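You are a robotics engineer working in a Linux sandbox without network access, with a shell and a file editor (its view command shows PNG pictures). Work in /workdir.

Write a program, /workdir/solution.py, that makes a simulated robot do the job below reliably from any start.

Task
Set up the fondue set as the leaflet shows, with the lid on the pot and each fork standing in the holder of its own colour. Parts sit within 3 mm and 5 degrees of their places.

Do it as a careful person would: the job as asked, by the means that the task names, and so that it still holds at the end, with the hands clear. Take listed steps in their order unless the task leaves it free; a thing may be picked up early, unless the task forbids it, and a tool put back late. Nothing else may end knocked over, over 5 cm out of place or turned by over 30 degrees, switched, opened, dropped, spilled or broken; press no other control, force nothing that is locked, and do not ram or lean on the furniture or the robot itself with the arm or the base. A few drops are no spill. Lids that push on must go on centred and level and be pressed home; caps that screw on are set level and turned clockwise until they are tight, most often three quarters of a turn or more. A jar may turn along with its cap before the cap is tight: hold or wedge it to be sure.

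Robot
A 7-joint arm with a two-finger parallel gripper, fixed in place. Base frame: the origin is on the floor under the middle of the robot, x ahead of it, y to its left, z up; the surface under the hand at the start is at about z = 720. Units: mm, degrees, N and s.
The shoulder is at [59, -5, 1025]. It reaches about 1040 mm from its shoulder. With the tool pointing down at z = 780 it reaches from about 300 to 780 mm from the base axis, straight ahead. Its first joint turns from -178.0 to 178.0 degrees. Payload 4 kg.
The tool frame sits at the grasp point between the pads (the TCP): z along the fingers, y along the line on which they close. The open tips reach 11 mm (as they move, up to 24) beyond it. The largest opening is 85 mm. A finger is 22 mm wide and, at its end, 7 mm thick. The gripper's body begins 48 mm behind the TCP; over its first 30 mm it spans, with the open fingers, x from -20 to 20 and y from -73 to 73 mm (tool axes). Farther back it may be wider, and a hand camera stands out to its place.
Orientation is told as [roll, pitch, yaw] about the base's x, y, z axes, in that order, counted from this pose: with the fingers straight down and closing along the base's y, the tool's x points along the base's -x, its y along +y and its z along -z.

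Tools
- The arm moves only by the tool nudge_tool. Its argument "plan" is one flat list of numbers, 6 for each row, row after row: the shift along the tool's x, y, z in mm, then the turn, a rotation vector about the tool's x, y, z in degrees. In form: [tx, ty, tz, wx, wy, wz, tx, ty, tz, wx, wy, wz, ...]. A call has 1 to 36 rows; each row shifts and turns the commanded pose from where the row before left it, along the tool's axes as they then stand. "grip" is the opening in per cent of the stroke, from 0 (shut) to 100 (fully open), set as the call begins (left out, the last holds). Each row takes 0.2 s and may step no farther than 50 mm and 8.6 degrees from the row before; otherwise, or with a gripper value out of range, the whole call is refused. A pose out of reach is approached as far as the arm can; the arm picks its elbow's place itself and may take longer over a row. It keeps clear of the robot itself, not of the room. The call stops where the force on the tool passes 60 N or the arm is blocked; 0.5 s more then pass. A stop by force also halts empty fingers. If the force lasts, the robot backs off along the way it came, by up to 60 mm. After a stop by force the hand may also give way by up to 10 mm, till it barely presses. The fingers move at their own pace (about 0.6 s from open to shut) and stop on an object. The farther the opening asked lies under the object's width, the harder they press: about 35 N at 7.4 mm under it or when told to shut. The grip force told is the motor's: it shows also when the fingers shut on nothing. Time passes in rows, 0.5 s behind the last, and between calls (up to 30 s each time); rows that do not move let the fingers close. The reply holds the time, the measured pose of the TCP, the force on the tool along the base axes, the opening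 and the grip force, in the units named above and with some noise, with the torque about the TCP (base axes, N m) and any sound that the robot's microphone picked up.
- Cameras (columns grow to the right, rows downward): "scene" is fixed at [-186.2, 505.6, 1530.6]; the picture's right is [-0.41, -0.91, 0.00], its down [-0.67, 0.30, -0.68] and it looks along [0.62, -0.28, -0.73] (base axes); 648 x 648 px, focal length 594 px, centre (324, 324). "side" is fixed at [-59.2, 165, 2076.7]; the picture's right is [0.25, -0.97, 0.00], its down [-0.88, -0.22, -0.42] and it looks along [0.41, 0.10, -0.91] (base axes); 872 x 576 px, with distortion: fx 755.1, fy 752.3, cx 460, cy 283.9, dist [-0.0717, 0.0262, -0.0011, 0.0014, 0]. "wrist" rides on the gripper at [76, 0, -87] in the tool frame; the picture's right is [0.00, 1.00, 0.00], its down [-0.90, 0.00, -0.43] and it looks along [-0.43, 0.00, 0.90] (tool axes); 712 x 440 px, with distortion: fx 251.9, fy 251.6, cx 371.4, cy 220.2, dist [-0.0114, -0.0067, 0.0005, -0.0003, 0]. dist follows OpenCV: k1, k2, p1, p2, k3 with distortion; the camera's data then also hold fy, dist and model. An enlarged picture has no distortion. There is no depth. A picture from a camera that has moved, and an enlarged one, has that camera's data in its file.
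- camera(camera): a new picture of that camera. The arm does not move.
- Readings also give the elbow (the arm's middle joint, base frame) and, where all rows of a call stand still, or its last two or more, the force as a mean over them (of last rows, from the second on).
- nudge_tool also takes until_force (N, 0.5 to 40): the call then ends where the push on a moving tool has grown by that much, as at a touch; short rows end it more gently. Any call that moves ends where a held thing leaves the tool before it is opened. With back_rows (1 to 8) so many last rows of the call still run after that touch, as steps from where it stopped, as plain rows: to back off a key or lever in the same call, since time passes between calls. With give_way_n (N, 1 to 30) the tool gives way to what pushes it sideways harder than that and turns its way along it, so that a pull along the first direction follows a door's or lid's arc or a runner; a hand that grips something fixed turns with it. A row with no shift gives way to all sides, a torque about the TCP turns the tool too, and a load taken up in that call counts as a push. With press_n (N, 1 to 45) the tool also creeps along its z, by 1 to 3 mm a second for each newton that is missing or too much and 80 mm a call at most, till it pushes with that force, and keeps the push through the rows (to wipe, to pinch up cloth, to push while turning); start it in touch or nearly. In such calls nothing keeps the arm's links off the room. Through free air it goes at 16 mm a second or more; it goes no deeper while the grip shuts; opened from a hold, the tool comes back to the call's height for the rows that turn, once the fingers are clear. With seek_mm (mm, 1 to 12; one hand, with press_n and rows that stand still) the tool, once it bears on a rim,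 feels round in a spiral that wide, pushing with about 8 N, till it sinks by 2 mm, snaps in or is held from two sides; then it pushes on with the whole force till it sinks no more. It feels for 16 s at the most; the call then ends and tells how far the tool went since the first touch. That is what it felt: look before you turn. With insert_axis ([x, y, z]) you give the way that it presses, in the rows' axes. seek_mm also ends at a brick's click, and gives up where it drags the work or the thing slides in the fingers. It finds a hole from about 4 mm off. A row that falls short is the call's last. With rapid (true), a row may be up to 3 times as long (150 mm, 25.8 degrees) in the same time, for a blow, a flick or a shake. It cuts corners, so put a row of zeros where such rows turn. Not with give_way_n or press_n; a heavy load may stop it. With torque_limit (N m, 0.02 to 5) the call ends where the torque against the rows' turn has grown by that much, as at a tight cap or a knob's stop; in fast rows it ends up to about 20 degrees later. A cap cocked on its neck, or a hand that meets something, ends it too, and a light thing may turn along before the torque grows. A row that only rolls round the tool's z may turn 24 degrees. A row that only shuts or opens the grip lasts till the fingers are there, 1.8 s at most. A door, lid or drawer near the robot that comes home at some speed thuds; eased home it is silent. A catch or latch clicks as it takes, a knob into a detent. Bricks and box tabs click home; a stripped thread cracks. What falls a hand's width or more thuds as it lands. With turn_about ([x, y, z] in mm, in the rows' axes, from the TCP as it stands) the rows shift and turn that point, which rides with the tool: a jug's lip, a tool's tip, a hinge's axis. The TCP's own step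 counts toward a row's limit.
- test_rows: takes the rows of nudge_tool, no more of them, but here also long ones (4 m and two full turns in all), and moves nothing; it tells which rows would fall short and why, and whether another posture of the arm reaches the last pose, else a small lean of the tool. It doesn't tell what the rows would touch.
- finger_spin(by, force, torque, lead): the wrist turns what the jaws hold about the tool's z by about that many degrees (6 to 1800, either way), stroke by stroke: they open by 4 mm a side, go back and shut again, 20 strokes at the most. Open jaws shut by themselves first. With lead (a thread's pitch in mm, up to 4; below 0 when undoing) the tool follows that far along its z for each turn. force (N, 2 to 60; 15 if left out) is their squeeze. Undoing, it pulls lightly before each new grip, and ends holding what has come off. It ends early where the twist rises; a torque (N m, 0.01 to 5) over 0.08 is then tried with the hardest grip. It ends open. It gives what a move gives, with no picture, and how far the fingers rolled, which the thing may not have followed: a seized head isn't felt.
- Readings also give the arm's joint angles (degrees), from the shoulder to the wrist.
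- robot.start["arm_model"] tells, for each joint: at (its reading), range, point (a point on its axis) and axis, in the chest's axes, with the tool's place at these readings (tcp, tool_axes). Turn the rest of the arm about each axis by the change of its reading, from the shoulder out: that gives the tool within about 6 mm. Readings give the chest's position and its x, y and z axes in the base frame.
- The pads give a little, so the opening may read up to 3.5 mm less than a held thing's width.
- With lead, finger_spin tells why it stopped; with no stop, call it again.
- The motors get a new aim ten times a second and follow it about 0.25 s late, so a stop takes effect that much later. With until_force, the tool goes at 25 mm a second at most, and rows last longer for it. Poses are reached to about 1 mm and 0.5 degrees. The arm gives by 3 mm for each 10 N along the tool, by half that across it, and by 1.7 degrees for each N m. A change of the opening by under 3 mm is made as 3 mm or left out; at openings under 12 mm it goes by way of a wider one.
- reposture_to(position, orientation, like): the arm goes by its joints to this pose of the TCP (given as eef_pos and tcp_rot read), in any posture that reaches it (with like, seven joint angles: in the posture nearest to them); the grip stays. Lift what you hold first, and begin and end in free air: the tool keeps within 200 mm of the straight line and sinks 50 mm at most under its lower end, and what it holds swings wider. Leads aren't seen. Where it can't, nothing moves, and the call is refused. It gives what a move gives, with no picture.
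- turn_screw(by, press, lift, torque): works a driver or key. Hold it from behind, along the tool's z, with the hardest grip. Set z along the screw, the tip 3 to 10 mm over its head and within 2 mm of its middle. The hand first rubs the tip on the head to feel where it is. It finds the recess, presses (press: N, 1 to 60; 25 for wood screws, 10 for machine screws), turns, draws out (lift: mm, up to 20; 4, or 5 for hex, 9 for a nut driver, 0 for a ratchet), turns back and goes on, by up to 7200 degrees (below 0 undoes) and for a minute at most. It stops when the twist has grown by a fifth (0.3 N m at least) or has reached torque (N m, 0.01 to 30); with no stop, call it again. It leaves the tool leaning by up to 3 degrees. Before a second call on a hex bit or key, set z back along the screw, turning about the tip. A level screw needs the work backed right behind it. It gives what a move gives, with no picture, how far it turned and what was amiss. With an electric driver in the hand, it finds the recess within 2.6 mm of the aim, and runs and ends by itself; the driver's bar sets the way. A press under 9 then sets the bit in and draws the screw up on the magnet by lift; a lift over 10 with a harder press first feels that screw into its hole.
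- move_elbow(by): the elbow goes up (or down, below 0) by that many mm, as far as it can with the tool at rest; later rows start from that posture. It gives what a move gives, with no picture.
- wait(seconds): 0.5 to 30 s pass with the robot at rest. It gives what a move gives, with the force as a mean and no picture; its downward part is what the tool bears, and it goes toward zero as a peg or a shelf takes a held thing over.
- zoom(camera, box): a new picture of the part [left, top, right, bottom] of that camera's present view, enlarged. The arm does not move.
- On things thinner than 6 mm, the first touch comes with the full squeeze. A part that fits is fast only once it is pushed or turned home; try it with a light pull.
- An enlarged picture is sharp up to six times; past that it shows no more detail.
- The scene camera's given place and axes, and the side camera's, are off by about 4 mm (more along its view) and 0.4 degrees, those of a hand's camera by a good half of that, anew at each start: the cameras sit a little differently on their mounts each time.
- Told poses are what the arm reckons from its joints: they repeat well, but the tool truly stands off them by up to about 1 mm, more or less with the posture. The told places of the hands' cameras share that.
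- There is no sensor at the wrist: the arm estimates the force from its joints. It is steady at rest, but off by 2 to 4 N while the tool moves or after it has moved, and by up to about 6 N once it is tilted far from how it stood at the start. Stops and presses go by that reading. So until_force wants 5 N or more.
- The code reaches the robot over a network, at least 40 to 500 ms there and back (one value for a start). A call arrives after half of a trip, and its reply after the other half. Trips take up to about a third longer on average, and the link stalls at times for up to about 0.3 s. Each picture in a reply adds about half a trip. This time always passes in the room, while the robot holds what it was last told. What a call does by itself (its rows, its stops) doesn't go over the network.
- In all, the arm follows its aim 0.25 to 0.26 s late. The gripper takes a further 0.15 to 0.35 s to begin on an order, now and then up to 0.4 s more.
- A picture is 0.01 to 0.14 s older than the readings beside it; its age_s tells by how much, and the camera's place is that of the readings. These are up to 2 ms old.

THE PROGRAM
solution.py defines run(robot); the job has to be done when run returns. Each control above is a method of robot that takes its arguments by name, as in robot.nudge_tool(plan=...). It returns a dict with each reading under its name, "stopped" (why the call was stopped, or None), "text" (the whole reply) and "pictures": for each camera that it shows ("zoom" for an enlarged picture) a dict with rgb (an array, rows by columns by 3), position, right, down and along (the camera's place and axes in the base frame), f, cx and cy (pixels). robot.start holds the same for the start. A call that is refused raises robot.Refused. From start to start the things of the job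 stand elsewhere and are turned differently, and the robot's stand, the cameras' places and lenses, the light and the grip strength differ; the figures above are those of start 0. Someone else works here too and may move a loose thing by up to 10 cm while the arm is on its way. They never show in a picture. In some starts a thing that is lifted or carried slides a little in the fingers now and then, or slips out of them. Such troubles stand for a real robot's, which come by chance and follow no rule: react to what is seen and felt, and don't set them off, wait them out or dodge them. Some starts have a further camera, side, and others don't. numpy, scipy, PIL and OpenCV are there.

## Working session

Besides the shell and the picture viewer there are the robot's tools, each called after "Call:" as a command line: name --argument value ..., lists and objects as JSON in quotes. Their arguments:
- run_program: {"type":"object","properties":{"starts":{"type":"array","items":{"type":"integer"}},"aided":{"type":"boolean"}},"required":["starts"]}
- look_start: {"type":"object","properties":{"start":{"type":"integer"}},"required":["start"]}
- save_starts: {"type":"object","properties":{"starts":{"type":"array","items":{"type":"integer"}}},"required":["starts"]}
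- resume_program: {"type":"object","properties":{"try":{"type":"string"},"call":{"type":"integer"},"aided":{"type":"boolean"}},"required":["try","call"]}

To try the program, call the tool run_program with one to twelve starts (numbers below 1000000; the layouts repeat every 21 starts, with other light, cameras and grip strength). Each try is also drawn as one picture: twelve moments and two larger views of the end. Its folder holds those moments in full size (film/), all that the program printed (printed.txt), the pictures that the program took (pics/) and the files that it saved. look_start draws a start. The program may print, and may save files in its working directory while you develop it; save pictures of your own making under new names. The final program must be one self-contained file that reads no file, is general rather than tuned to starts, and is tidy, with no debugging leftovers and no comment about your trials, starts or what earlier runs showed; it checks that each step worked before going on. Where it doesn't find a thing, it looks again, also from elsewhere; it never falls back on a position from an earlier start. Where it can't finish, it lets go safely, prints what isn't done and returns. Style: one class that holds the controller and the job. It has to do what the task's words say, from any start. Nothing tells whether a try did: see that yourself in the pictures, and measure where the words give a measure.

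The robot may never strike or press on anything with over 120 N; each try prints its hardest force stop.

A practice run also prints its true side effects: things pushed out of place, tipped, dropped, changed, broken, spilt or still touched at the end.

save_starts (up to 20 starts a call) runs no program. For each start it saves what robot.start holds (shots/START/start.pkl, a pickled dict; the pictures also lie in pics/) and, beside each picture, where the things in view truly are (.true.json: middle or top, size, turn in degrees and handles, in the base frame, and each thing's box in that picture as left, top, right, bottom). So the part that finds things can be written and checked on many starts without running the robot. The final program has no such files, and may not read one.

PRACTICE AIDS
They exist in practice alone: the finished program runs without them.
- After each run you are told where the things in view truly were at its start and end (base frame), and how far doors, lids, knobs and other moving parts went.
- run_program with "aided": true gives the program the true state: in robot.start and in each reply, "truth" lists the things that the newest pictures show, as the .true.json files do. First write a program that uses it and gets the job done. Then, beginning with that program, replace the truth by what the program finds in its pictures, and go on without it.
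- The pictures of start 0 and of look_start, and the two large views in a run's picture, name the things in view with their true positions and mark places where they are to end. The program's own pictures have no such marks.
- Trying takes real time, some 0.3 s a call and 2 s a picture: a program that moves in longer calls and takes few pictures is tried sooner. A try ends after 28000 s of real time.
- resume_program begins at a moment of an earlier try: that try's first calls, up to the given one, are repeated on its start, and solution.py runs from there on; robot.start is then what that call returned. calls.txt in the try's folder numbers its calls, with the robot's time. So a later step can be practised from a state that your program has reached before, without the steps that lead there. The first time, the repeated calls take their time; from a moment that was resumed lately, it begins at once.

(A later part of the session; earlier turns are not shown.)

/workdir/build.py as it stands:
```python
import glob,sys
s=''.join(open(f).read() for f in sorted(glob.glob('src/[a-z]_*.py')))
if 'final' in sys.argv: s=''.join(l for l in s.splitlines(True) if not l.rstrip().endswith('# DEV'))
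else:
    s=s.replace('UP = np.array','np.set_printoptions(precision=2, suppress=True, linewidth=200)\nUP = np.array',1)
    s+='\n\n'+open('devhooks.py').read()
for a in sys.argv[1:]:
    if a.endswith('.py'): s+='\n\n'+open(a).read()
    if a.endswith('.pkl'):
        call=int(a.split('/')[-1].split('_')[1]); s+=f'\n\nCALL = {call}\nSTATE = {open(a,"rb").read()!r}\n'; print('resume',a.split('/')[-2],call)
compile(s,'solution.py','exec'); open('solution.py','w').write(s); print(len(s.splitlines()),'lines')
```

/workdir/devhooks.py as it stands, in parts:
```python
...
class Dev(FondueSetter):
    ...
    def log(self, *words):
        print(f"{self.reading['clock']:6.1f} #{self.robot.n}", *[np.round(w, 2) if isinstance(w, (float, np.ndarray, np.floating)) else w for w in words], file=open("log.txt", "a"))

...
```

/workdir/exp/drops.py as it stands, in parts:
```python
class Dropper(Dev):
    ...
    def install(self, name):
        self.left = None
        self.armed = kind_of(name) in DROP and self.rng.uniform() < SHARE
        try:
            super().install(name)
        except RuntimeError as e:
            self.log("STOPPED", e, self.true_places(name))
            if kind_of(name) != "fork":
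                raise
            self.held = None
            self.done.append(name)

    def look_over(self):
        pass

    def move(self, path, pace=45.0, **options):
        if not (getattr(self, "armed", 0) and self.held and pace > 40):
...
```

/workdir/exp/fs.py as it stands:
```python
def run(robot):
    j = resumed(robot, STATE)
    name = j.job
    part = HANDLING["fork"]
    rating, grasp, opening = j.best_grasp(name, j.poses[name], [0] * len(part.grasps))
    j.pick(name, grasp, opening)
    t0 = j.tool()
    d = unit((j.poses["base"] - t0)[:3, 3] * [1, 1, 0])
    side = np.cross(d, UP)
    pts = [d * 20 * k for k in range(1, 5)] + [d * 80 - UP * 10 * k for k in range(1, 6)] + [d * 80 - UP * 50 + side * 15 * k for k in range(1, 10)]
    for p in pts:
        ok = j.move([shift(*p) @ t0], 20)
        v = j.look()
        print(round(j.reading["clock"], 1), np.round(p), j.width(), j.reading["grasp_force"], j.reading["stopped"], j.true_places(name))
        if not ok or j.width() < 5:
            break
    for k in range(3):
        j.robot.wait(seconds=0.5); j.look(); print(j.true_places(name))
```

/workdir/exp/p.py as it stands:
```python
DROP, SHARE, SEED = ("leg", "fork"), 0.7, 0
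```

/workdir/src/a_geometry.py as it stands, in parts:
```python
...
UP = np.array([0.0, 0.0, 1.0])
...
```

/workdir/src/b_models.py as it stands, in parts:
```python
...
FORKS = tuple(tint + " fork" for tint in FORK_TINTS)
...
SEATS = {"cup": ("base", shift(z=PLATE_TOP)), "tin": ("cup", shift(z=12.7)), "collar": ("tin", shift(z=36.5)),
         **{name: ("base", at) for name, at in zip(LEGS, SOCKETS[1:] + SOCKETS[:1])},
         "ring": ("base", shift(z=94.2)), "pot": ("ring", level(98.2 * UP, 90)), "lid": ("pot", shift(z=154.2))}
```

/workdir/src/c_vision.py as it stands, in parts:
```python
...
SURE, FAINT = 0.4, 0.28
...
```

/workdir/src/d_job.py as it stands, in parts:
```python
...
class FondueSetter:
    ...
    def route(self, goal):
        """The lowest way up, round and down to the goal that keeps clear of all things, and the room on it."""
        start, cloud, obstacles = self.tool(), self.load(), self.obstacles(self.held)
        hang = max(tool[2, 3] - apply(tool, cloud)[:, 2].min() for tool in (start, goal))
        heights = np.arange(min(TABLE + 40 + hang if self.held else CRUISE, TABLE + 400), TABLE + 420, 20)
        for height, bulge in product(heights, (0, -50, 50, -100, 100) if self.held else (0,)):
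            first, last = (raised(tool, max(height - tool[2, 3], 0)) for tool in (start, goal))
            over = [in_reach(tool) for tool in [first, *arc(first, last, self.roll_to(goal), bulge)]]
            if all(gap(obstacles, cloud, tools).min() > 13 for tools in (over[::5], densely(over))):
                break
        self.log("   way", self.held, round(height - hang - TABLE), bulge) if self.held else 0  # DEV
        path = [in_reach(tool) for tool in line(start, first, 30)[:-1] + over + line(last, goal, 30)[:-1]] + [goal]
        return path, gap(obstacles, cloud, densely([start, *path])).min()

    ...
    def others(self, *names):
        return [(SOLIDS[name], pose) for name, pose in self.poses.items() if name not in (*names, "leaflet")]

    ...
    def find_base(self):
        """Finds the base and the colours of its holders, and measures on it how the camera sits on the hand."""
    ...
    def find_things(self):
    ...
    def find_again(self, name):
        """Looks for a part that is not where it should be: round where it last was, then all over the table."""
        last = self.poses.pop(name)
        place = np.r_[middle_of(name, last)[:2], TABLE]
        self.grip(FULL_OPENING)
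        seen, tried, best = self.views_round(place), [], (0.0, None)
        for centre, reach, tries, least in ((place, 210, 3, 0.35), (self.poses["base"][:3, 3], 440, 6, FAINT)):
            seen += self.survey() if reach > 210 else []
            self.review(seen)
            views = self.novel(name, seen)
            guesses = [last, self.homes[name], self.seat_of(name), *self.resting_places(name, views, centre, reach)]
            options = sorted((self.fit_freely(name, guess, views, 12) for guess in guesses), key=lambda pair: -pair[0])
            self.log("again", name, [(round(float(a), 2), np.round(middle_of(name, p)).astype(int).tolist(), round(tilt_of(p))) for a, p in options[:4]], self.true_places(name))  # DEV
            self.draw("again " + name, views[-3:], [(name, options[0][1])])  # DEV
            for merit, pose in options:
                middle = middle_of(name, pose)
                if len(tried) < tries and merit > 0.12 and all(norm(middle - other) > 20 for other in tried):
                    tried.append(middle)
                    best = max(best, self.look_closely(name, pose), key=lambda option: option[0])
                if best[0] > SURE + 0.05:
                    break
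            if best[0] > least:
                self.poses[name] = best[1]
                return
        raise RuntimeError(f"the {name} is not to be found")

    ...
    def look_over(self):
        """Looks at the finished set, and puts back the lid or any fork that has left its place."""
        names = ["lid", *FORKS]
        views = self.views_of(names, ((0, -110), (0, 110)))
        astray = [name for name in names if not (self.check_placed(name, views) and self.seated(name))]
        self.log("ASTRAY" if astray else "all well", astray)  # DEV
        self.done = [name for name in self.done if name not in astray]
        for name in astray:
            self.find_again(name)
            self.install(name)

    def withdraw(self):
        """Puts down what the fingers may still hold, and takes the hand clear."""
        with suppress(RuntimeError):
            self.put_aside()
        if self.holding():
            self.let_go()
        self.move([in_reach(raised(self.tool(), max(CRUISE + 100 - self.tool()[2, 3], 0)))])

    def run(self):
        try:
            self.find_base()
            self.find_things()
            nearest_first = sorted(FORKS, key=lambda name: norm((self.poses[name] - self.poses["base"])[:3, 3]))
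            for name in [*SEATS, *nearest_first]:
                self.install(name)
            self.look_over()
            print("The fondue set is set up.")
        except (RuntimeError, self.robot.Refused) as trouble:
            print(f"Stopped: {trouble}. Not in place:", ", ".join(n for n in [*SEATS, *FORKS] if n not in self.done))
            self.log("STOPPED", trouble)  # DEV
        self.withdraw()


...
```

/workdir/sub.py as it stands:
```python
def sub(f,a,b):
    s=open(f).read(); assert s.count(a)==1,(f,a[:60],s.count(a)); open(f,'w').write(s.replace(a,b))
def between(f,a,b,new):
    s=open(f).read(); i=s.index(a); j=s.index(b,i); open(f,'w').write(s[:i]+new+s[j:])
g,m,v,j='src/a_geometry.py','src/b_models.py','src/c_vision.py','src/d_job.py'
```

Call:
resume_program --try "023_start34" --call 229 --aided true

```text
start 34: the program ran to its end; ended at 466 s after 25 calls; force stops 0; side effects: none; picture: runs/024_start34/film.png
truly, at the start (base frame, mm): fondue stand base middle [508.0, 378.0, 749.0], turned -46.0 degrees; burner cup middle [212.0, 375.0, 734.0], turned -145.0 degrees; fuel tin middle [324.0, 330.0, 738.0], turned -69.0 degrees; flame collar middle [445.0, 193.0, 728.0], turned -72.0 degrees; bowed leg middle [435.0, 697.0, 781.0], turned 42.0 degrees; bowed leg middle [470.0, 658.0, 781.0], turned 42.0 degrees; bowed leg middle [505.0, 620.0, 781.0], turned 42.0 degrees; pot ring middle [335.0, 566.0, 725.0], turned -47.0 degrees; fondue pot middle [762.0, 207.0, 751.0], turned 7.0 degrees; pot lid middle [551.0, 105.0, 740.0], turned 47.0 degrees; red fondue fork middle [254.0, 480.0, 808.0], turned -45.0 degrees; yellow fondue fork middle [192.0, 479.0, 808.0], turned -45.0 degrees; green fondue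 fork middle [284.0, 449.0, 808.0], turned -45.0 degrees; blue fondue fork middle [222.0, 449.0, 808.0], turned -45.0 degrees; white fondue fork middle [253.0, 418.0, 808.0], turned -45.0 degrees; orange fondue fork middle [223.0, 510.0, 808.0], turned -45.0 degrees
truly, at the end (base frame, mm): fondue stand base middle [508.0, 378.0, 749.0], turned -46.0 degrees; burner cup middle [509.0, 378.0, 743.0], turned 109.0 degrees; fuel tin middle [508.0, 377.0, 751.0], turned -85.0 degrees; flame collar middle [509.0, 377.0, 765.0], turned -46.0 degrees; bowed leg middle [457.0, 329.0, 778.0], turned -136.0 degrees; bowed leg middle [491.0, 447.0, 778.0], turned 104.0 degrees; bowed leg middle [577.0, 359.0, 778.0], turned -16.0 degrees; pot ring middle [517.0, 376.0, 819.0], turned 74.0 degrees; fondue pot middle [509.0, 379.0, 849.0], turned 45.0 degrees; pot lid middle [508.0, 378.0, 894.0], turned 76.0 degrees; red fondue fork middle [253.0, 479.0, 808.0], turned -45.0 degrees; yellow fondue fork middle [192.0, 479.0, 808.0], turned -45.0 degrees; green fondue fork middle [403.0, 370.0, 812.0], turned 44.0 degrees; blue fondue fork middle [222.0, 448.0, 808.0], turned -45.0 degrees; white fondue fork middle [295.0, 383.0, 726.0], turned -52.0 degrees; orange fondue fork middle [223.0, 510.0, 808.0], turned -45.0 degrees
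454.5 [20. -2. -0.] 12.7 44.1 None [([270.0, 412.0, 862.0], 5)]
455.9 [40. -5. -0.] 12.7 43.4 None [([289.0, 410.0, 862.0], 5)]
457.6 [60. -7. -0.] 12.7 44.0 None [([309.0, 407.0, 862.0], 4)]
459.2 [ 79. -10.  -0.] 12.7 43.6 None [([328.0, 405.0, 862.0], 4)]
460.7 [ 79. -10. -10.] 0.0 32.7 stopped in row 2: the held thing left the tool; the commanded pose is now the measured one [([254.0, 353.0, 796.0], 148)]
[([295.0, 383.0, 726.0], 90)]
[([295.0, 383.0, 726.0], 90)]
[([295.0, 383.0, 726.0], 90)]
```

```bash
cd /workdir && python3 - <<'EOF'
s=open('exp/fs.py').read()
a=s.index('    pts ='); b=s.index('    for p in pts')
s=s[:a]+'''    pts = [d * 45, d * 45 - UP * 55] + [d * 45 - UP * 55 + (side * 0.8 + d * 0.4) * 20 * k for k in range(1, 9)]
'''+s[b:]
open('exp/fs.py','w').write(s)
EOF
python3 build.py exp/fs.py runs/023_start34/state_229_try_white_fork.pkl
```

```text
resume 023_start34 229
1720 lines
```

Call:
resume_program --try "023_start34" --call 229 --aided true

```text
start 34: the program ran to its end; ended at 473 s after 35 calls; force stops 0; side effects: fo white is still touched; picture: runs/025_start34/film.png
truly, at the start (base frame, mm): fondue stand base middle [508.0, 378.0, 749.0], turned -46.0 degrees; burner cup middle [212.0, 375.0, 734.0], turned -145.0 degrees; fuel tin middle [324.0, 330.0, 738.0], turned -69.0 degrees; flame collar middle [445.0, 193.0, 728.0], turned -72.0 degrees; bowed leg middle [435.0, 697.0, 781.0], turned 42.0 degrees; bowed leg middle [470.0, 658.0, 781.0], turned 42.0 degrees; bowed leg middle [505.0, 620.0, 781.0], turned 42.0 degrees; pot ring middle [335.0, 566.0, 725.0], turned -47.0 degrees; fondue pot middle [762.0, 207.0, 751.0], turned 7.0 degrees; pot lid middle [551.0, 105.0, 740.0], turned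 47.0 degrees; red fondue fork middle [254.0, 480.0, 808.0], turned -45.0 degrees; yellow fondue fork middle [192.0, 479.0, 808.0], turned -45.0 degrees; green fondue fork middle [284.0, 449.0, 808.0], turned -45.0 degrees; blue fondue fork middle [222.0, 449.0, 808.0], turned -45.0 degrees; white fondue fork middle [253.0, 418.0, 808.0], turned -45.0 degrees; orange fondue fork middle [223.0, 510.0, 808.0], turned -45.0 degrees
truly, at the end (base frame, mm): fondue stand base middle [508.0, 378.0, 749.0], turned -46.0 degrees; burner cup middle [509.0, 378.0, 743.0], turned 109.0 degrees; flame collar middle [509.0, 377.0, 765.0], turned -46.0 degrees; bowed leg middle [457.0, 329.0, 778.0], turned -136.0 degrees; bowed leg middle [491.0, 447.0, 778.0], turned 104.0 degrees; pot ring middle [517.0, 376.0, 819.0], turned 74.0 degrees; fondue pot middle [509.0, 379.0, 849.0], turned 45.0 degrees; pot lid middle [508.0, 378.0, 894.0], turned 76.0 degrees; red fondue fork middle [253.0, 480.0, 808.0], turned -45.0 degrees; yellow fondue fork middle [192.0, 479.0, 808.0], turned -45.0 degrees; green fondue fork middle [403.0, 370.0, 812.0], turned 44.0 degrees; blue fondue fork middle [222.0, 449.0, 808.0], turned -45.0 degrees; white fondue fork middle [343.0, 276.0, 808.0], turned -45.0 degrees; orange fondue fork middle [223.0, 510.0, 808.0], turned -45.0 degrees; fork block middle [242.0, 468.0, 743.0], turned -45.0 degrees; leg block middle [461.0, 649.0, 735.0], turned -49.0 degrees
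454.7 [45. -6. -0.] 12.7 44.0 None [([295.0, 409.0, 862.0], 5)]
456.5 [ 45.  -6. -55.] 12.7 43.4 None [([295.0, 411.0, 808.0], 5)]
458.0 [ 51. -23. -55.] 12.7 44.0 None [([301.0, 393.0, 808.0], 5)]
459.4 [ 56. -39. -55.] 12.7 43.6 None [([306.0, 376.0, 807.0], 5)]
460.8 [ 62. -56. -55.] 12.7 43.8 None [([313.0, 360.0, 808.0], 5)]
462.2 [ 68. -73. -55.] 12.7 43.8 None [([318.0, 342.0, 807.0], 5)]
463.6 [ 74. -90. -55.] 12.7 43.7 None [([324.0, 326.0, 808.0], 5)]
465.1 [  80. -107.  -55.] 12.7 43.9 None [([330.0, 309.0, 807.0], 5)]
466.5 [  86. -124.  -55.] 12.7 43.6 None [([336.0, 292.0, 807.0], 5)]
467.9 [  92. -141.  -55.] 12.7 43.4 None [([343.0, 276.0, 808.0], 5)]
[([343.0, 276.0, 808.0], 5)]
[([343.0, 276.0, 808.0], 5)]
[([343.0, 276.0, 808.0], 5)]
```

```bash
cd /workdir && rm exp/fs.py && cat > /tmp/ed.py <<'EOF'
from sub import *
sub(j,'''(0, -50, 50, -100, 100) if self.held''','''(0, -30, 30, -60, 60, 80, -100, 100) if self.held''')
sub(j,'''        for centre, reach, tries, least in ((place, 210, 3, 0.35), (self.poses["base"][:3, 3], 440, 6, FAINT)):
''','''        for centre, reach, tries, least in ((place, 210, 3, 0.35), (self.poses["base"][:3, 3], 440, 6, FAINT)):
            least = SURE if name in FORKS else least
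''')
between(j,'    def run(self):','def run(robot):','''    def place_forks(self):
        """Takes the forks nearest to the base first, which frees the way of the others."""
        for name in sorted(FORKS, key=lambda fork: norm((self.poses[fork] - self.poses["base"])[:3, 3])):
            try:
                self.install(name)
            except RuntimeError as trouble:
                print(f"Going on, though {trouble}.")
                self.log("STOPPED", trouble)  # DEV
                self.withdraw()

    def run(self):
        try:
            self.find_base()
            self.find_things()
            for name in SEATS:
                self.install(name)
            self.place_forks()
            self.look_over()
        except (RuntimeError, self.robot.Refused) as trouble:
            print(f"Stopped: {trouble}.")
            self.log("STOPPED", trouble)  # DEV
        self.withdraw()
        undone = [name for name in (*SEATS, *FORKS) if name not in self.done]
        print("Not in place: " + ", ".join(undone) + "." if undone else "The fondue set is set up.")


''')
sub(j,'''        names = ["lid", *FORKS]
''','''        names = self.done[self.done.index("lid"):]
''')
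s=open('exp/drops.py').read()
a=s.index('        try:\n            super().install'); b=s.index('    def look_over')
s=s[:a]+'        super().install(name)\n\n'+s[b:]
s=s.replace('''    def look_over(self):
        pass

''','')
open('exp/drops.py','w').write(s)
EOF
python3 /tmp/ed.py; echo 'DROP, SHARE, SEED = ("leg", "fork", "ring", "collar", "cup"), 0.6, 1' > exp/p.py; python3 build.py exp/p.py exp/drops.py
```

```text
1747 lines
```

Call:
run_program --starts '[42,43,44,49,50]' --aided true

```text
start 42: the program ran to its end; ended at 216 s after 99 calls; force stops 0; side effects: none; picture: runs/026_start42/film.png
truly, at the start (base frame, mm): fondue stand base middle [479.0, 316.0, 749.0], turned -45.0 degrees; burner cup middle [179.0, 298.0, 734.0], turned -131.0 degrees; fuel tin middle [272.0, 278.0, 738.0], turned -45.0 degrees; flame collar middle [386.0, 113.0, 728.0], turned 76.0 degrees; bowed leg middle [443.0, 624.0, 781.0], turned 40.0 degrees; bowed leg middle [476.0, 584.0, 781.0], turned 40.0 degrees; bowed leg middle [510.0, 545.0, 781.0], turned 40.0 degrees; pot ring middle [342.0, 484.0, 725.0], turned -23.0 degrees; fondue pot middle [706.0, 185.0, 751.0], turned 53.0 degrees; pot lid middle [563.0, 28.0, 740.0], turned -28.0 degrees; red fondue fork middle [242.0, 407.0, 808.0], turned -45.0 degrees; yellow fondue fork middle [181.0, 407.0, 808.0], turned -45.0 degrees; green fondue fork middle [272.0, 377.0, 808.0], turned -45.0 degrees; blue fondue fork middle [211.0, 376.0, 808.0], turned -45.0 degrees; white fondue fork middle [241.0, 346.0, 808.0], turned -45.0 degrees; orange fondue fork middle [212.0, 438.0, 808.0], turned -45.0 degrees
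truly, at the end (base frame, mm): fondue stand base middle [479.0, 316.0, 749.0], turned -45.0 degrees; burner cup middle [-43.0, 227.0, 60.0], turned -176.0 degrees; fuel tin middle [272.0, 278.0, 738.0], turned -45.0 degrees; flame collar middle [386.0, 113.0, 728.0], turned 76.0 degrees; bowed leg middle [443.0, 624.0, 781.0], turned 40.0 degrees; bowed leg middle [476.0, 584.0, 781.0], turned 40.0 degrees; bowed leg middle [510.0, 545.0, 781.0], turned 40.0 degrees; pot ring middle [342.0, 484.0, 725.0], turned -23.0 degrees; fondue pot middle [706.0, 185.0, 751.0], turned 53.0 degrees; pot lid middle [563.0, 28.0, 740.0], turned -28.0 degrees; red fondue fork middle [242.0, 408.0, 808.0], turned -45.0 degrees; yellow fondue fork middle [180.0, 406.0, 808.0], turned -45.0 degrees; green fondue fork middle [273.0, 377.0, 808.0], turned -45.0 degrees; blue fondue fork middle [211.0, 376.0, 808.0], turned -45.0 degrees; white fondue fork middle [251.0, 355.0, 808.0], turned -45.0 degrees; orange fondue fork middle [212.0, 438.0, 808.0], turned -45.0 degrees
Stopped: the cup is not to be found.
Not in place: cup, tin, collar, first leg, second leg, third leg, ring, pot, lid, red fork, orange fork, yellow fork, green fork, blue fork, white fork.

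start 43: the program ran to its end; ended at 472 s after 241 calls; force stops 0; side effects: none; picture: runs/026_start43/film.png
truly, at the start (base frame, mm): fondue stand base middle [514.0, 351.0, 749.0], turned -45.0 degrees; burner cup middle [295.0, 300.0, 734.0], turned 89.0 degrees; fuel tin middle [331.0, 211.0, 738.0], turned -9.0 degrees; flame collar middle [473.0, 141.0, 728.0], turned -23.0 degrees; bowed leg middle [498.0, 661.0, 781.0], turned 43.0 degrees; bowed leg middle [533.0, 622.0, 781.0], turned 43.0 degrees; bowed leg middle [569.0, 584.0, 781.0], turned 43.0 degrees; pot ring middle [378.0, 519.0, 725.0], turned -23.0 degrees; fondue pot middle [696.0, 199.0, 751.0], turned -48.0 degrees; pot lid middle [601.0, 59.0, 740.0], turned -53.0 degrees; red fondue fork middle [246.0, 436.0, 808.0], turned -49.0 degrees; yellow fondue fork middle [185.0, 439.0, 808.0], turned -49.0 degrees; green fondue fork middle [275.0, 404.0, 808.0], turned -49.0 degrees; blue fondue fork middle [213.0, 407.0, 808.0], turned -49.0 degrees; white fondue fork middle [242.0, 375.0, 808.0], turned -49.0 degrees; orange fondue fork middle [218.0, 468.0, 808.0], turned -49.0 degrees
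truly, at the end (base frame, mm): fondue stand base middle [514.0, 351.0, 749.0], turned -45.0 degrees; burner cup middle [515.0, 352.0, 743.0], turned 162.0 degrees; fuel tin middle [516.0, 353.0, 751.0], turned -24.0 degrees; flame collar middle [515.0, 353.0, 765.0], turned 15.0 degrees; bowed leg middle [498.0, 662.0, 781.0], turned 43.0 degrees; bowed leg middle [644.0, 496.0, 725.0], turned 45.0 degrees; bowed leg middle [495.0, 422.0, 778.0], turned 105.0 degrees; pot ring middle [378.0, 519.0, 725.0], turned -23.0 degrees; fondue pot middle [696.0, 199.0, 751.0], turned -48.0 degrees; pot lid middle [601.0, 59.0, 740.0], turned -53.0 degrees; red fondue fork middle [246.0, 436.0, 808.0], turned -49.0 degrees; yellow fondue fork middle [185.0, 439.0, 808.0], turned -49.0 degrees; green fondue fork middle [275.0, 404.0, 808.0], turned -49.0 degrees; blue fondue fork middle [213.0, 407.0, 808.0], turned -49.0 degrees; white fondue fork middle [242.0, 375.0, 808.0], turned -49.0 degrees; orange fondue fork middle [218.0, 468.0, 808.0], turned -49.0 degrees
Stopped: the second leg lies where the fingers cannot get at it.
Not in place: second leg, third leg, ring, pot, lid, red fork, orange fork, yellow fork, green fork, blue fork, white fork.

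start 44: the program ran to its end; ended at 1088 s after 541 calls; force stops 0; side effects: fo yellow on the floor; fo blue on the floor; fo white on the floor; picture: runs/026_start44/film.png
truly, at the start (base frame, mm): fondue stand base middle [534.0, 248.0, 749.0], turned -43.0 degrees; burner cup middle [357.0, 165.0, 734.0], turned -132.0 degrees; fuel tin middle [420.0, 117.0, 738.0], turned -38.0 degrees; flame collar middle [450.0, 40.0, 728.0], turned -139.0 degrees; bowed leg middle [491.0, 570.0, 781.0], turned 43.0 degrees; bowed leg middle [527.0, 532.0, 781.0], turned 43.0 degrees; bowed leg middle [563.0, 494.0, 781.0], turned 43.0 degrees; pot ring middle [397.0, 458.0, 725.0], turned -47.0 degrees; fondue pot middle [798.0, 126.0, 751.0], turned -37.0 degrees; pot lid middle [686.0, -20.0, 740.0], turned -64.0 degrees; red fondue fork middle [288.0, 337.0, 808.0], turned -43.0 degrees; yellow fondue fork middle [227.0, 334.0, 808.0], turned -43.0 degrees; green fondue fork middle [319.0, 308.0, 808.0], turned -43.0 degrees; blue fondue fork middle [258.0, 305.0, 808.0], turned -43.0 degrees; white fondue fork middle [289.0, 276.0, 808.0], turned -43.0 degrees; orange fondue fork middle [256.0, 366.0, 808.0], turned -43.0 degrees
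truly, at the end (base frame, mm): fondue stand base middle [534.0, 248.0, 749.0], turned -43.0 degrees; burner cup middle [534.0, 247.0, 743.0], turned -86.0 degrees; fuel tin middle [534.0, 248.0, 751.0], turned 24.0 degrees; flame collar middle [535.0, 248.0, 765.0], turned -133.0 degrees; bowed leg middle [513.0, 316.0, 778.0], turned 107.0 degrees; bowed leg middle [485.0, 196.0, 778.0], turned -133.0 degrees; bowed leg middle [603.0, 231.0, 778.0], turned -13.0 degrees; pot ring middle [528.0, 242.0, 819.0], turned -43.0 degrees; fondue pot middle [534.0, 249.0, 849.0], turned 47.0 degrees; pot lid middle [535.0, 248.0, 894.0], turned -32.0 degrees; red fondue fork middle [459.0, 321.0, 811.0], turned 2.0 degrees; yellow fondue fork middle [144.0, 302.0, 6.0], turned 103.0 degrees; green fondue fork middle [436.0, 237.0, 812.0], turned -133.0 degrees; blue fondue fork middle [234.0, 258.0, 6.0], turned 101.0 degrees; white fondue fork middle [234.0, 290.0, 6.0], turned -87.0 degrees; orange fondue fork middle [608.0, 181.0, 812.0], turned -133.0 degrees
Going on, though the white fork is not to be found.
Going on, though the blue fork is not to be found.
Going on, though the yellow fork is not to be found.
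Not in place: yellow fork, blue fork, white fork.

start 49: the program ran to its end; ended at 1431 s after 615 calls; force stops 0; side effects: fo orange on the floor; picture: runs/026_start49/film.png
truly, at the start (base frame, mm): fondue stand base middle [479.0, 316.0, 749.0], turned -45.0 degrees; burner cup middle [289.0, 244.0, 734.0], turned -52.0 degrees; fuel tin middle [376.0, 135.0, 738.0], turned 142.0 degrees; flame collar middle [436.0, 83.0, 728.0], turned -126.0 degrees; bowed leg middle [454.0, 616.0, 781.0], turned 50.0 degrees; bowed leg middle [494.0, 583.0, 781.0], turned 50.0 degrees; bowed leg middle [534.0, 550.0, 781.0], turned 50.0 degrees; pot ring middle [344.0, 486.0, 725.0], turned -28.0 degrees; fondue pot middle [720.0, 216.0, 751.0], turned -64.0 degrees; pot lid middle [569.0, 119.0, 740.0], turned -46.0 degrees; red fondue fork middle [234.0, 403.0, 808.0], turned -52.0 degrees; yellow fondue fork middle [173.0, 410.0, 808.0], turned -52.0 degrees; green fondue fork middle [260.0, 369.0, 808.0], turned -52.0 degrees; blue fondue fork middle [199.0, 376.0, 808.0], turned -52.0 degrees; white fondue fork middle [225.0, 342.0, 808.0], turned -52.0 degrees; orange fondue fork middle [207.0, 437.0, 808.0], turned -52.0 degrees
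truly, at the end (base frame, mm): fondue stand base middle [479.0, 316.0, 749.0], turned -45.0 degrees; burner cup middle [479.0, 316.0, 743.0], turned -112.0 degrees; fuel tin middle [479.0, 316.0, 751.0], turned 173.0 degrees; flame collar middle [479.0, 315.0, 765.0], turned -135.0 degrees; bowed leg middle [428.0, 266.0, 778.0], turned -135.0 degrees; bowed leg middle [460.0, 385.0, 778.0], turned 105.0 degrees; bowed leg middle [548.0, 297.0, 778.0], turned -15.0 degrees; pot ring middle [473.0, 310.0, 819.0], turned -45.0 degrees; fondue pot middle [479.0, 316.0, 849.0], turned 44.0 degrees; pot lid middle [479.0, 316.0, 894.0], turned -31.0 degrees; red fondue fork middle [406.0, 392.0, 811.0], turned -2.0 degrees; yellow fondue fork middle [-181.0, 138.0, 52.0], turned 121.0 degrees; green fondue fork middle [343.0, 381.0, 726.0], turned 170.0 degrees; blue fondue fork middle [470.0, 214.0, 811.0], turned 109.0 degrees; white fondue fork middle [425.0, 255.0, 735.0], turned 77.0 degrees; orange fondue fork middle [18.0, 753.0, 6.0], turned -149.0 degrees
Going on, though the green fork could not be put in its place.
Going on, though the white fork lies where the fingers cannot get at it.
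Going on, though the orange fork is not to be found.
Going on, though the yellow fork is not to be found.
Not in place: orange fork, yellow fork, green fork, white fork.

start 50: the program ran to its end; ended at 1521 s after 715 calls; force stops 0; side effects: fo yellow on the floor; fo blue on the floor; fo white on the floor; fo orange on the floor; picture: runs/026_start50/film.png
truly, at the start (base frame, mm): fondue stand base middle [514.0, 281.0, 749.0], turned -45.0 degrees; burner cup middle [309.0, 237.0, 734.0], turned -43.0 degrees; fuel tin middle [383.0, 158.0, 738.0], turned -165.0 degrees; flame collar middle [473.0, 68.0, 728.0], turned -71.0 degrees; bowed leg middle [472.0, 595.0, 781.0], turned 47.0 degrees; bowed leg middle [510.0, 559.0, 781.0], turned 47.0 degrees; bowed leg middle [548.0, 523.0, 781.0], turned 47.0 degrees; pot ring middle [378.0, 448.0, 725.0], turned -23.0 degrees; fondue pot middle [811.0, 166.0, 751.0], turned 124.0 degrees; pot lid middle [706.0, -20.0, 740.0], turned 172.0 degrees; red fondue fork middle [248.0, 355.0, 808.0], turned -28.0 degrees; yellow fondue fork middle [190.0, 336.0, 808.0], turned -28.0 degrees; green fondue fork middle [286.0, 335.0, 808.0], turned -28.0 degrees; blue fondue fork middle [228.0, 316.0, 808.0], turned -28.0 degrees; white fondue fork middle [265.0, 296.0, 808.0], turned -28.0 degrees; orange fondue fork middle [210.0, 375.0, 808.0], turned -28.0 degrees
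truly, at the end (base frame, mm): fondue stand base middle [514.0, 281.0, 749.0], turned -45.0 degrees; burner cup middle [514.0, 281.0, 743.0], turned -41.0 degrees; fuel tin middle [516.0, 281.0, 751.0], turned -179.0 degrees; flame collar middle [516.0, 281.0, 765.0], turned -45.0 degrees; bowed leg middle [496.0, 350.0, 778.0], turned 105.0 degrees; bowed leg middle [583.0, 262.0, 778.0], turned -15.0 degrees; bowed leg middle [464.0, 230.0, 778.0], turned -135.0 degrees; pot ring middle [508.0, 275.0, 819.0], turned -45.0 degrees; fondue pot middle [514.0, 281.0, 849.0], turned -135.0 degrees; pot lid middle [514.0, 281.0, 894.0], turned -158.0 degrees; red fondue fork middle [442.0, 353.0, 811.0], turned 104.0 degrees; yellow fondue fork middle [507.0, 492.0, 6.0], turned -52.0 degrees; green fondue fork middle [416.0, 273.0, 812.0], turned 169.0 degrees; blue fondue fork middle [572.0, 424.0, 6.0], turned 89.0 degrees; white fondue fork middle [335.0, 150.0, 6.0], turned 50.0 degrees; orange fondue fork middle [226.0, 24.0, 6.0], turned -132.0 degrees
Going on, though the white fork is not to be found.
Going on, though the blue fork is not to be found.
Going on, though the orange fork is not to be found.
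Going on, though the yellow fork is not to be found.
Not in place: orange fork, yellow fork, blue fork, white fork.
```

```bash
cd /workdir && for s in 42 43 44 49 50; do echo == $s; sed 's/  */ /g' runs/026_start$s/log.txt | grep -E "DROPPED|closely|STOPPED|NOT HOME|SHORT|TIGHT| way .*fork" | grep -vE "closely.* OFF" | cut -c1-130; done
```

```text
== 42
 108.2 #44 DROPPED cup after 249.9 [214.1, 327.3, 952.9]
 213.1 #98 STOPPED the cup is not to be found
== 43
 92.1 #42 DROPPED cup after 59.05 [294.6, 300.8, 800.8]
 115.0 #56 closely cup 0.62 [309.49 317.16 734.64] TRUE-mine [-0.5 -0.2 -0.6] tilt 0/0.4
 187.1 #100 DROPPED collar after 171.94 [455.1, 246.0, 811.4]
 211.7 #114 closely collar 0.64 [445.76 242.1 734.49] TRUE-mine [ 0.2 -0.1 0.5] tilt 14/13.3
 259.1 #142 DROPPED first leg after 201.21 [627.0, 429.3, 879.4]
 288.2 #156 closely first leg 0.62 [696.72 431.62 725.8 ] TRUE-mine [ 0.3 -0.6 -0.8] tilt 90/88.8
 315.6 #169 NOT HOME
 324.6 #176 NOT HOME
 352.4 #185 NOT HOME
 384.3 #199 closely first leg 0.7 [457.51 151.16 725.08] TRUE-mine [ 0.5 -0.2 -0.1] tilt 90/89.7
 439.1 #226 DROPPED second leg after 130.37 [583.4, 538.7, 866.9]
 467.2 #240 closely second leg 0.73 [644.07 496.54 725.66] TRUE-mine [-0.1 -0.5 -0.7] tilt 90/90.0
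 467.2 #240 STOPPED the second leg lies where the fingers cannot get at it
== 44
 187.8 #96 DROPPED first leg after 83.93 [592.2, 452.7, 861.1]
 218.4 #110 closely first leg 0.58 [634.68 482.3 734.62] TRUE-mine [-0.7 -0.3 -0.6] tilt 71/70.7
 264.8 #133 closely first leg 0.59 [452.46 49.78 734.74] TRUE-mine [-0.5 0.2 -0.7] tilt 71/71.0
 317.9 #159 DROPPED second leg after 59.67 [526.9, 502.3, 864.0]
 428.9 #201 closely second leg 0.66 [589.09 592.19 726.51] TRUE-mine [-1.1 -0.2 -1.5] tilt 90/88.6
 476.0 #223 closely second leg 0.72 [454.21 50.48 726.54] TRUE-mine [-1.2 -0.5 -1.5] tilt 90/89.0
 558.7 #269 DROPPED ring after 20.0 [388.2, 528.6, 785.3]
 584.4 #283 closely ring 0.64 [411.35 462.38 725.04] TRUE-mine [ 0.5 -0.8 -0. ] tilt 0/0.1
 689.4 #342 way green fork 40 0
 722.4 #361 way white fork 180 30
 724.9 #362 DROPPED white fork after 52.03 [281.8, 268.0, 955.8]
 831.8 #416 STOPPED the white fork is not to be found
 851.0 #425 way red fork 40 0
 882.4 #444 way blue fork 40 100
 887.4 #446 DROPPED blue fork after 91.35 [287.9, 223.6, 941.2]
 970.7 #488 STOPPED the blue fork is not to be found
 988.9 #497 way orange fork 180 -100
1024.7 #515 way yellow fork 40 0
1028.2 #517 DROPPED yellow fork after 37.38 [243.1, 328.3, 934.5]
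1061.7 #535 STOPPED the yellow fork is not to be found
== 49
 184.4 #82 DROPPED collar after 149.5 [408.5, 176.6, 808.8]
 211.8 #96 closely collar 0.69 [420.02 182.98 729.22] TRUE-mine [-0. 0. -1.2] tilt 0/1.3
 265.2 #123 DROPPED first leg after 32.44 [537.6, 555.0, 855.1]
 299.7 #137 closely first leg 0.54 [536.45 553.53 786.4 ] TRUE-mine [-0.4 -0.5 0.6] tilt 11/11.5
 536.6 #254 way green fork 40 0
 541.7 #256 DROPPED green fork after 93.62 [326.7, 335.5, 950.0]
 570.9 #270 closely green fork 0.67 [342.67 380.51 726.3 ] TRUE-mine [ 0.3 0.5 -0.3] tilt 90/90.1
 581.1 #272 SHORT row 15 (row 15: joint 6 at its end (1 is at the shoulder); short by 11 [361.9, 479.7, 802.9] [63.4, 81.9, 10.2, 
 585.0 #273 SHORT row 13 (row 13: joint 6 at its end (1 is at the shoulder); short by 11 [360.8, 480.5, 802.8] [63.4, 81.1, 8.7, 1
 596.4 #277 SHORT row 16 (row 16: joint 6 at its end (1 is at the shoulder); short by 11 [361.2, 481.6, 803.8] [63.5, 81.3, 10.1, 
 625.4 #290 closely green fork 0.67 [342.68 380.67 726.26] TRUE-mine [ 0.3 0.3 -0.3] tilt 90/89.7
 635.9 #292 SHORT row 15 (row 15: joint 6 at its end (1 is at the shoulder); short by 12 [362.2, 480.4, 805.2] [63.5, 81.4, 12.7, 
 639.5 #293 SHORT row 12 (row 12: joint 6 at its end (1 is at the shoulder); short by 10 [361.4, 481.2, 803.2] [63.7, 81.1, 11.1, 
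 650.7 #297 SHORT row 16 (row 16: joint 6 at its end (1 is at the shoulder); short by 12 [360.0, 480.7, 805.2] [63.6, 80.9, 10.2, 
 679.7 #310 closely green fork 0.66 [342.64 380.79 725.83] TRUE-mine [0.4 0.2 0.2] tilt 90/89.6
 689.9 #312 SHORT row 15 (row 15: joint 6 at its end (1 is at the shoulder); short by 10 [360.5, 481.0, 803.5] [63.6, 82.2, 13.0, 
 693.7 #313 SHORT row 13 (row 13: joint 6 at its end (1 is at the shoulder); short by 8. [362.6, 481.6, 803.0] [63.4, 81.1, 9.7, 1
 704.9 #317 SHORT row 16 (row 16: joint 6 at its end (1 is at the shoulder); short by 10 [360.7, 481.3, 802.9] [63.5, 82.0, 11.4, 
 733.9 #330 closely green fork 0.67 [342.71 380.61 726.06] TRUE-mine [ 0.3 0.4 -0.1] tilt 90/89.8
 743.8 #332 SHORT row 15 (row 15: joint 6 at its end (1 is at the shoulder); short by 12 [361.0, 479.9, 804.3] [63.7, 81.9, 14.2, 
 747.6 #333 SHORT row 13 (row 13: joint 6 at its end (1 is at the shoulder); short by 10 [361.4, 481.2, 804.1] [63.3, 81.7, 9.5, 1
 758.8 #337 SHORT row 16 (row 16: joint 6 at its end (1 is at the shoulder); short by 12 [361.5, 480.5, 804.4] [63.4, 82.0, 11.4, 
 788.1 #350 closely green fork 0.7 [342.67 380.63 726.16] TRUE-mine [ 0.3 0.4 -0.2] tilt 90/89.5
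 797.9 #352 SHORT row 15 (row 15: joint 6 at its end (1 is at the shoulder); short by 10 [361.3, 481.1, 804.0] [63.7, 81.8, 14.2, 
 801.7 #353 SHORT row 13 (row 13: joint 6 at its end (1 is at the shoulder); short by 8. [363.1, 482.0, 802.4] [63.1, 82.4, 9.2, 1
 812.9 #357 SHORT row 16 (row 16: joint 6 at its end (1 is at the shoulder); short by 9. [361.9, 481.0, 804.1] [63.4, 81.6, 11.2, 
 841.9 #370 closely green fork 0.67 [342.72 380.57 725.95] TRUE-mine [0.3 0.4 0. ] tilt 90/89.8
 851.5 #372 SHORT row 15 (row 15: joint 6 at its end (1 is at the shoulder); short by 12 [360.9, 479.0, 803.5] [63.8, 81.9, 14.1, 
 855.4 #373 SHORT row 13 (row 13: joint 6 at its end (1 is at the shoulder); short by 10 [361.8, 481.4, 803.2] [63.3, 82.3, 9.6, 1
 866.5 #377 SHORT row 16 (row 16: joint 6 at its end (1 is at the shoulder); short by 13 [361.2, 479.5, 806.2] [63.2, 81.7, 9.5, 1
 895.7 #390 closely green fork 0.69 [342.72 380.65 725.78] TRUE-mine [0.3 0.4 0.2] tilt 90/89.5
 895.7 #390 STOPPED the green fork could not be put in its place
 913.2 #398 way white fork 40 100
 920.0 #400 DROPPED white fork after 224.94 [370.2, 233.5, 955.6]
 952.8 #411 SHORT row 11 (row 11: the arm would meet the robot's body; short by 11.0 mm [-121.7, 258.0, 955.3] [63.3, 24.7, -76.5,
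 957.3 #412 SHORT row 5 (row 5: the arm would meet the robot's body; short by 29.0 mm an [-201.2, 170.1, 954.7] [95.0, 51.7, -102.
 962.5 #416 SHORT row 3 (row 3: the arm would meet the robot's body; short by 26.0 mm an [-260.6, 165.7, 1107.7] [108.1, 45.4, -10
1037.0 #447 closely white fork 0.62 [425.04 254.07 735.13] TRUE-mine [-0. 0.9 -0.1] tilt 90/88.6
1037.0 #447 STOPPED the white fork lies where the fingers cannot get at it
1060.1 #457 way red fork 60 0
1095.2 #475 way blue fork 60 60
1100.8 #477 DROPPED blue fork after 91.13 [247.1, 314.1, 941.1]
1130.4 #491 closely blue fork 0.7 [187.16 306.24 727.72] TRUE-mine [-0.2 -0.2 -1.7] tilt 90/91.3
1150.9 #499 way blue fork 40 30
1191.1 #517 way orange fork 180 -100
1197.3 #519 DROPPED orange fork after 259.96 [304.2, 471.7, 1052.5]
1297.0 #561 STOPPED the orange fork is not to be found
1318.2 #571 way yellow fork 40 0
1322.6 #573 DROPPED yellow fork after 90.1 [226.8, 400.1, 940.8]
1414.4 #609 STOPPED the yellow fork is not to be found
== 50
 103.8 #42 DROPPED cup after 20.03 [314.0, 236.3, 793.2]
 129.6 #56 closely cup 0.6 [316.87 247.71 733.95] TRUE-mine [ 0.1 -0.7 0.1] tilt 0/0.1
 239.7 #118 DROPPED first leg after 85.2 [575.6, 482.3, 862.0]
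 271.9 #132 closely first leg 0.75 [632.49 462.18 725.76] TRUE-mine [-0.5 -0.2 -0.8] tilt 90/90.0
 333.4 #160 DROPPED second leg after 7.05 [514.4, 563.5, 855.6]
 365.3 #174 closely second leg 0.61 [546.83 575.15 735.74] TRUE-mine [ 0.2 -0.1 0.3] tilt 86/85.3
 412.8 #196 closely second leg 0.65 [467.48 75.65 734.61] TRUE-mine [-0.5 0.3 -0.6] tilt 71/71.1
 464.4 #222 DROPPED third leg after 29.03 [471.2, 592.8, 830.8]
 476.0 #229 NOT HOME
 527.7 #255 closely third leg 0.62 [466.75 591.39 763.65] TRUE-mine [ 0.2 -0.4 -0.7] tilt 57/57.0
 574.3 #276 closely third leg 0.55 [474.82 78.29 734.9 ] TRUE-mine [-0.8 -0.3 -0.9] tilt 71/70.8
 733.2 #357 way green fork 40 0
 737.0 #359 DROPPED green fork after 37.53 [308.3, 318.2, 937.7]
 762.4 #373 closely green fork 0.53 [348.62 203.3 726.68] TRUE-mine [ 0.4 -0.3 -0.7] tilt 90/89.8
 777.4 #380 way green fork 80 0
 784.6 #381 SHORT row 8 (row 8: joint 6, 7 at its end (1 is at the shoulder); short by 1 [404.3, 134.3, 826.0] [-17.1, 96.1, -117.
 784.6 #381 way green fork 40 0
 785.8 #382 SHORT row 2 (row 2: joint 6, 7 at its end (1 is at the shoulder); short by 1 [403.2, 133.7, 826.2] [-17.1, 96.1, -117.
 787.3 #383 SHORT row 3 (row 3: joint 6, 7 at its end (1 is at the shoulder); short by 2 [401.8, 134.4, 922.3] [-16.9, 83.2, -123.
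 788.5 #384 SHORT row 1 (row 1: joint 6, 7 at its end (1 is at the shoulder); short by 2 [401.4, 135.5, 942.3] [-16.6, 80.4, -123.
 788.5 #384 way green fork 40 0
 789.7 #385 SHORT row 2 (row 2: joint 6, 7 at its end (1 is at the shoulder); short by 2 [400.6, 135.2, 940.3] [-16.6, 80.5, -123.
 800.0 #387 SHORT row 8 (row 8: joint 6, 7 at its end (1 is at the shoulder); short by 4 [399.9, 133.4, 773.2] [-17.5, 103.0, -113
 839.5 #408 closely green fork 0.68 [359.75 171.24 727.2 ] TRUE-mine [ 0.2 0.8 -1.2] tilt 90/90.1
 859.8 #416 way green fork 40 0
 877.2 #423 NOT HOME
 880.0 #424 way green fork 40 0
 891.3 #431 NOT HOME
 894.1 #432 way green fork 40 0
 923.4 #450 way white fork 160 100
 929.9 #452 DROPPED white fork after 252.63 [351.4, 246.8, 1032.0]
1042.6 #506 STOPPED the white fork is not to be found
1063.3 #515 way red fork 40 0
1068.8 #516 SHORT row 14 (row 14: joint 6, 7 at its end (1 is at the shoulder); short by [381.2, 360.8, 955.8] [15.2, 79.0, -118.0
1068.8 #516 way red fork 40 0
1070.0 #517 SHORT row 2 (row 2: joint 6, 7 at its end (1 is at the shoulder); short by 1 [380.2, 360.6, 955.5] [15.1, 79.0, -118.0
1071.0 #518 SHORT row 1 (row 1: joint 6, 7 at its end (1 is at the shoulder); short by 1 [377.9, 359.6, 977.0] [15.4, 76.5, -118.6
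1072.0 #519 SHORT row 1 (row 1: joint 6, 7 at its end (1 is at the shoulder); short by 2 [377.1, 358.9, 987.7] [15.1, 74.6, -117.8
1072.0 #519 way red fork 40 0
1073.1 #520 SHORT row 2 (row 2: joint 6, 7 at its end (1 is at the shoulder); short by 1 [376.0, 358.6, 987.4] [15.1, 74.7, -117.8
1073.1 #520 way red fork 40 0
1109.1 #538 way red fork 40 0
1112.1 #539 SHORT row 5 (row 5: joint 6, 7 at its end (1 is at the shoulder); short by 1 [313.9, 357.3, 943.7] [18.0, 81.7, -122.3
1112.1 #539 way red fork 40 0
1113.3 #540 SHORT row 2 (row 2: joint 6, 7 at its end (1 is at the shoulder); short by 2 [314.0, 357.3, 944.0] [17.9, 81.7, -122.3
1114.3 #541 SHORT row 1 (row 1: joint 6, 7 at its end (1 is at the shoulder); short by 1 [312.7, 356.5, 962.4] [18.0, 79.3, -123.0
1115.2 #542 SHORT row 1 (row 1: joint 6, 7 at its end (1 is at the shoulder); short by 2 [310.7, 355.8, 981.5] [18.2, 77.0, -123.6
1115.2 #542 way red fork 40 0
1116.4 #543 SHORT row 2 (row 2: joint 6, 7 at its end (1 is at the shoulder); short by 2 [310.8, 355.7, 981.3] [18.2, 77.0, -123.6
1116.4 #543 way red fork 40 0
1130.3 #549 NOT HOME
1132.3 #550 way red fork 40 0
1140.8 #556 NOT HOME
1142.8 #557 way red fork 40 0
1172.0 #565 NOT HOME
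1198.2 #578 way red fork 60 0
1226.3 #590 SHORT row 27 (row 27: joint 6, 7 at its end (1 is at the shoulder); short by [235.0, 313.5, 953.9] [21.7, 78.4, -126.2
1227.5 #591 SHORT row 2 (row 2: joint 6, 7 at its end (1 is at the shoulder); short by 6 [234.0, 313.0, 955.2] [21.7, 78.2, -126.3
1228.4 #592 SHORT row 1 (row 1: joint 6, 7 at its end (1 is at the shoulder); short by 2 [233.6, 314.0, 960.4] [21.8, 77.5, -126.5
1229.4 #593 SHORT row 1 (row 1: joint 6, 7 at its end (1 is at the shoulder); short by 3 [232.6, 315.7, 969.4] [22.1, 76.1, -126.6
1230.6 #594 SHORT row 2 (row 2: joint 6, 7 at its end (1 is at the shoulder); short by 7 [231.0, 314.4, 968.3] [22.1, 76.2, -126.6
1257.2 #607 closely blue fork 0.67 [219.48 310.79 807.88] TRUE-mine [-0.5 0.2 0.1] tilt 7/7.2
1272.9 #614 way blue fork 60 80
1276.7 #616 DROPPED blue fork after 40.1 [234.8, 289.9, 935.3]
1314.4 #634 STOPPED the blue fork is not to be found
1344.3 #643 way orange fork 200 -60
1347.3 #644 DROPPED orange fork after 56.89 [195.2, 355.7, 959.4]
1408.3 #668 STOPPED the orange fork is not to be found
1426.3 #677 way yellow fork 40 0
1430.2 #679 DROPPED yellow fork after 69.48 [217.9, 331.1, 937.4]
1505.0 #709 STOPPED the yellow fork is not to be found
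```

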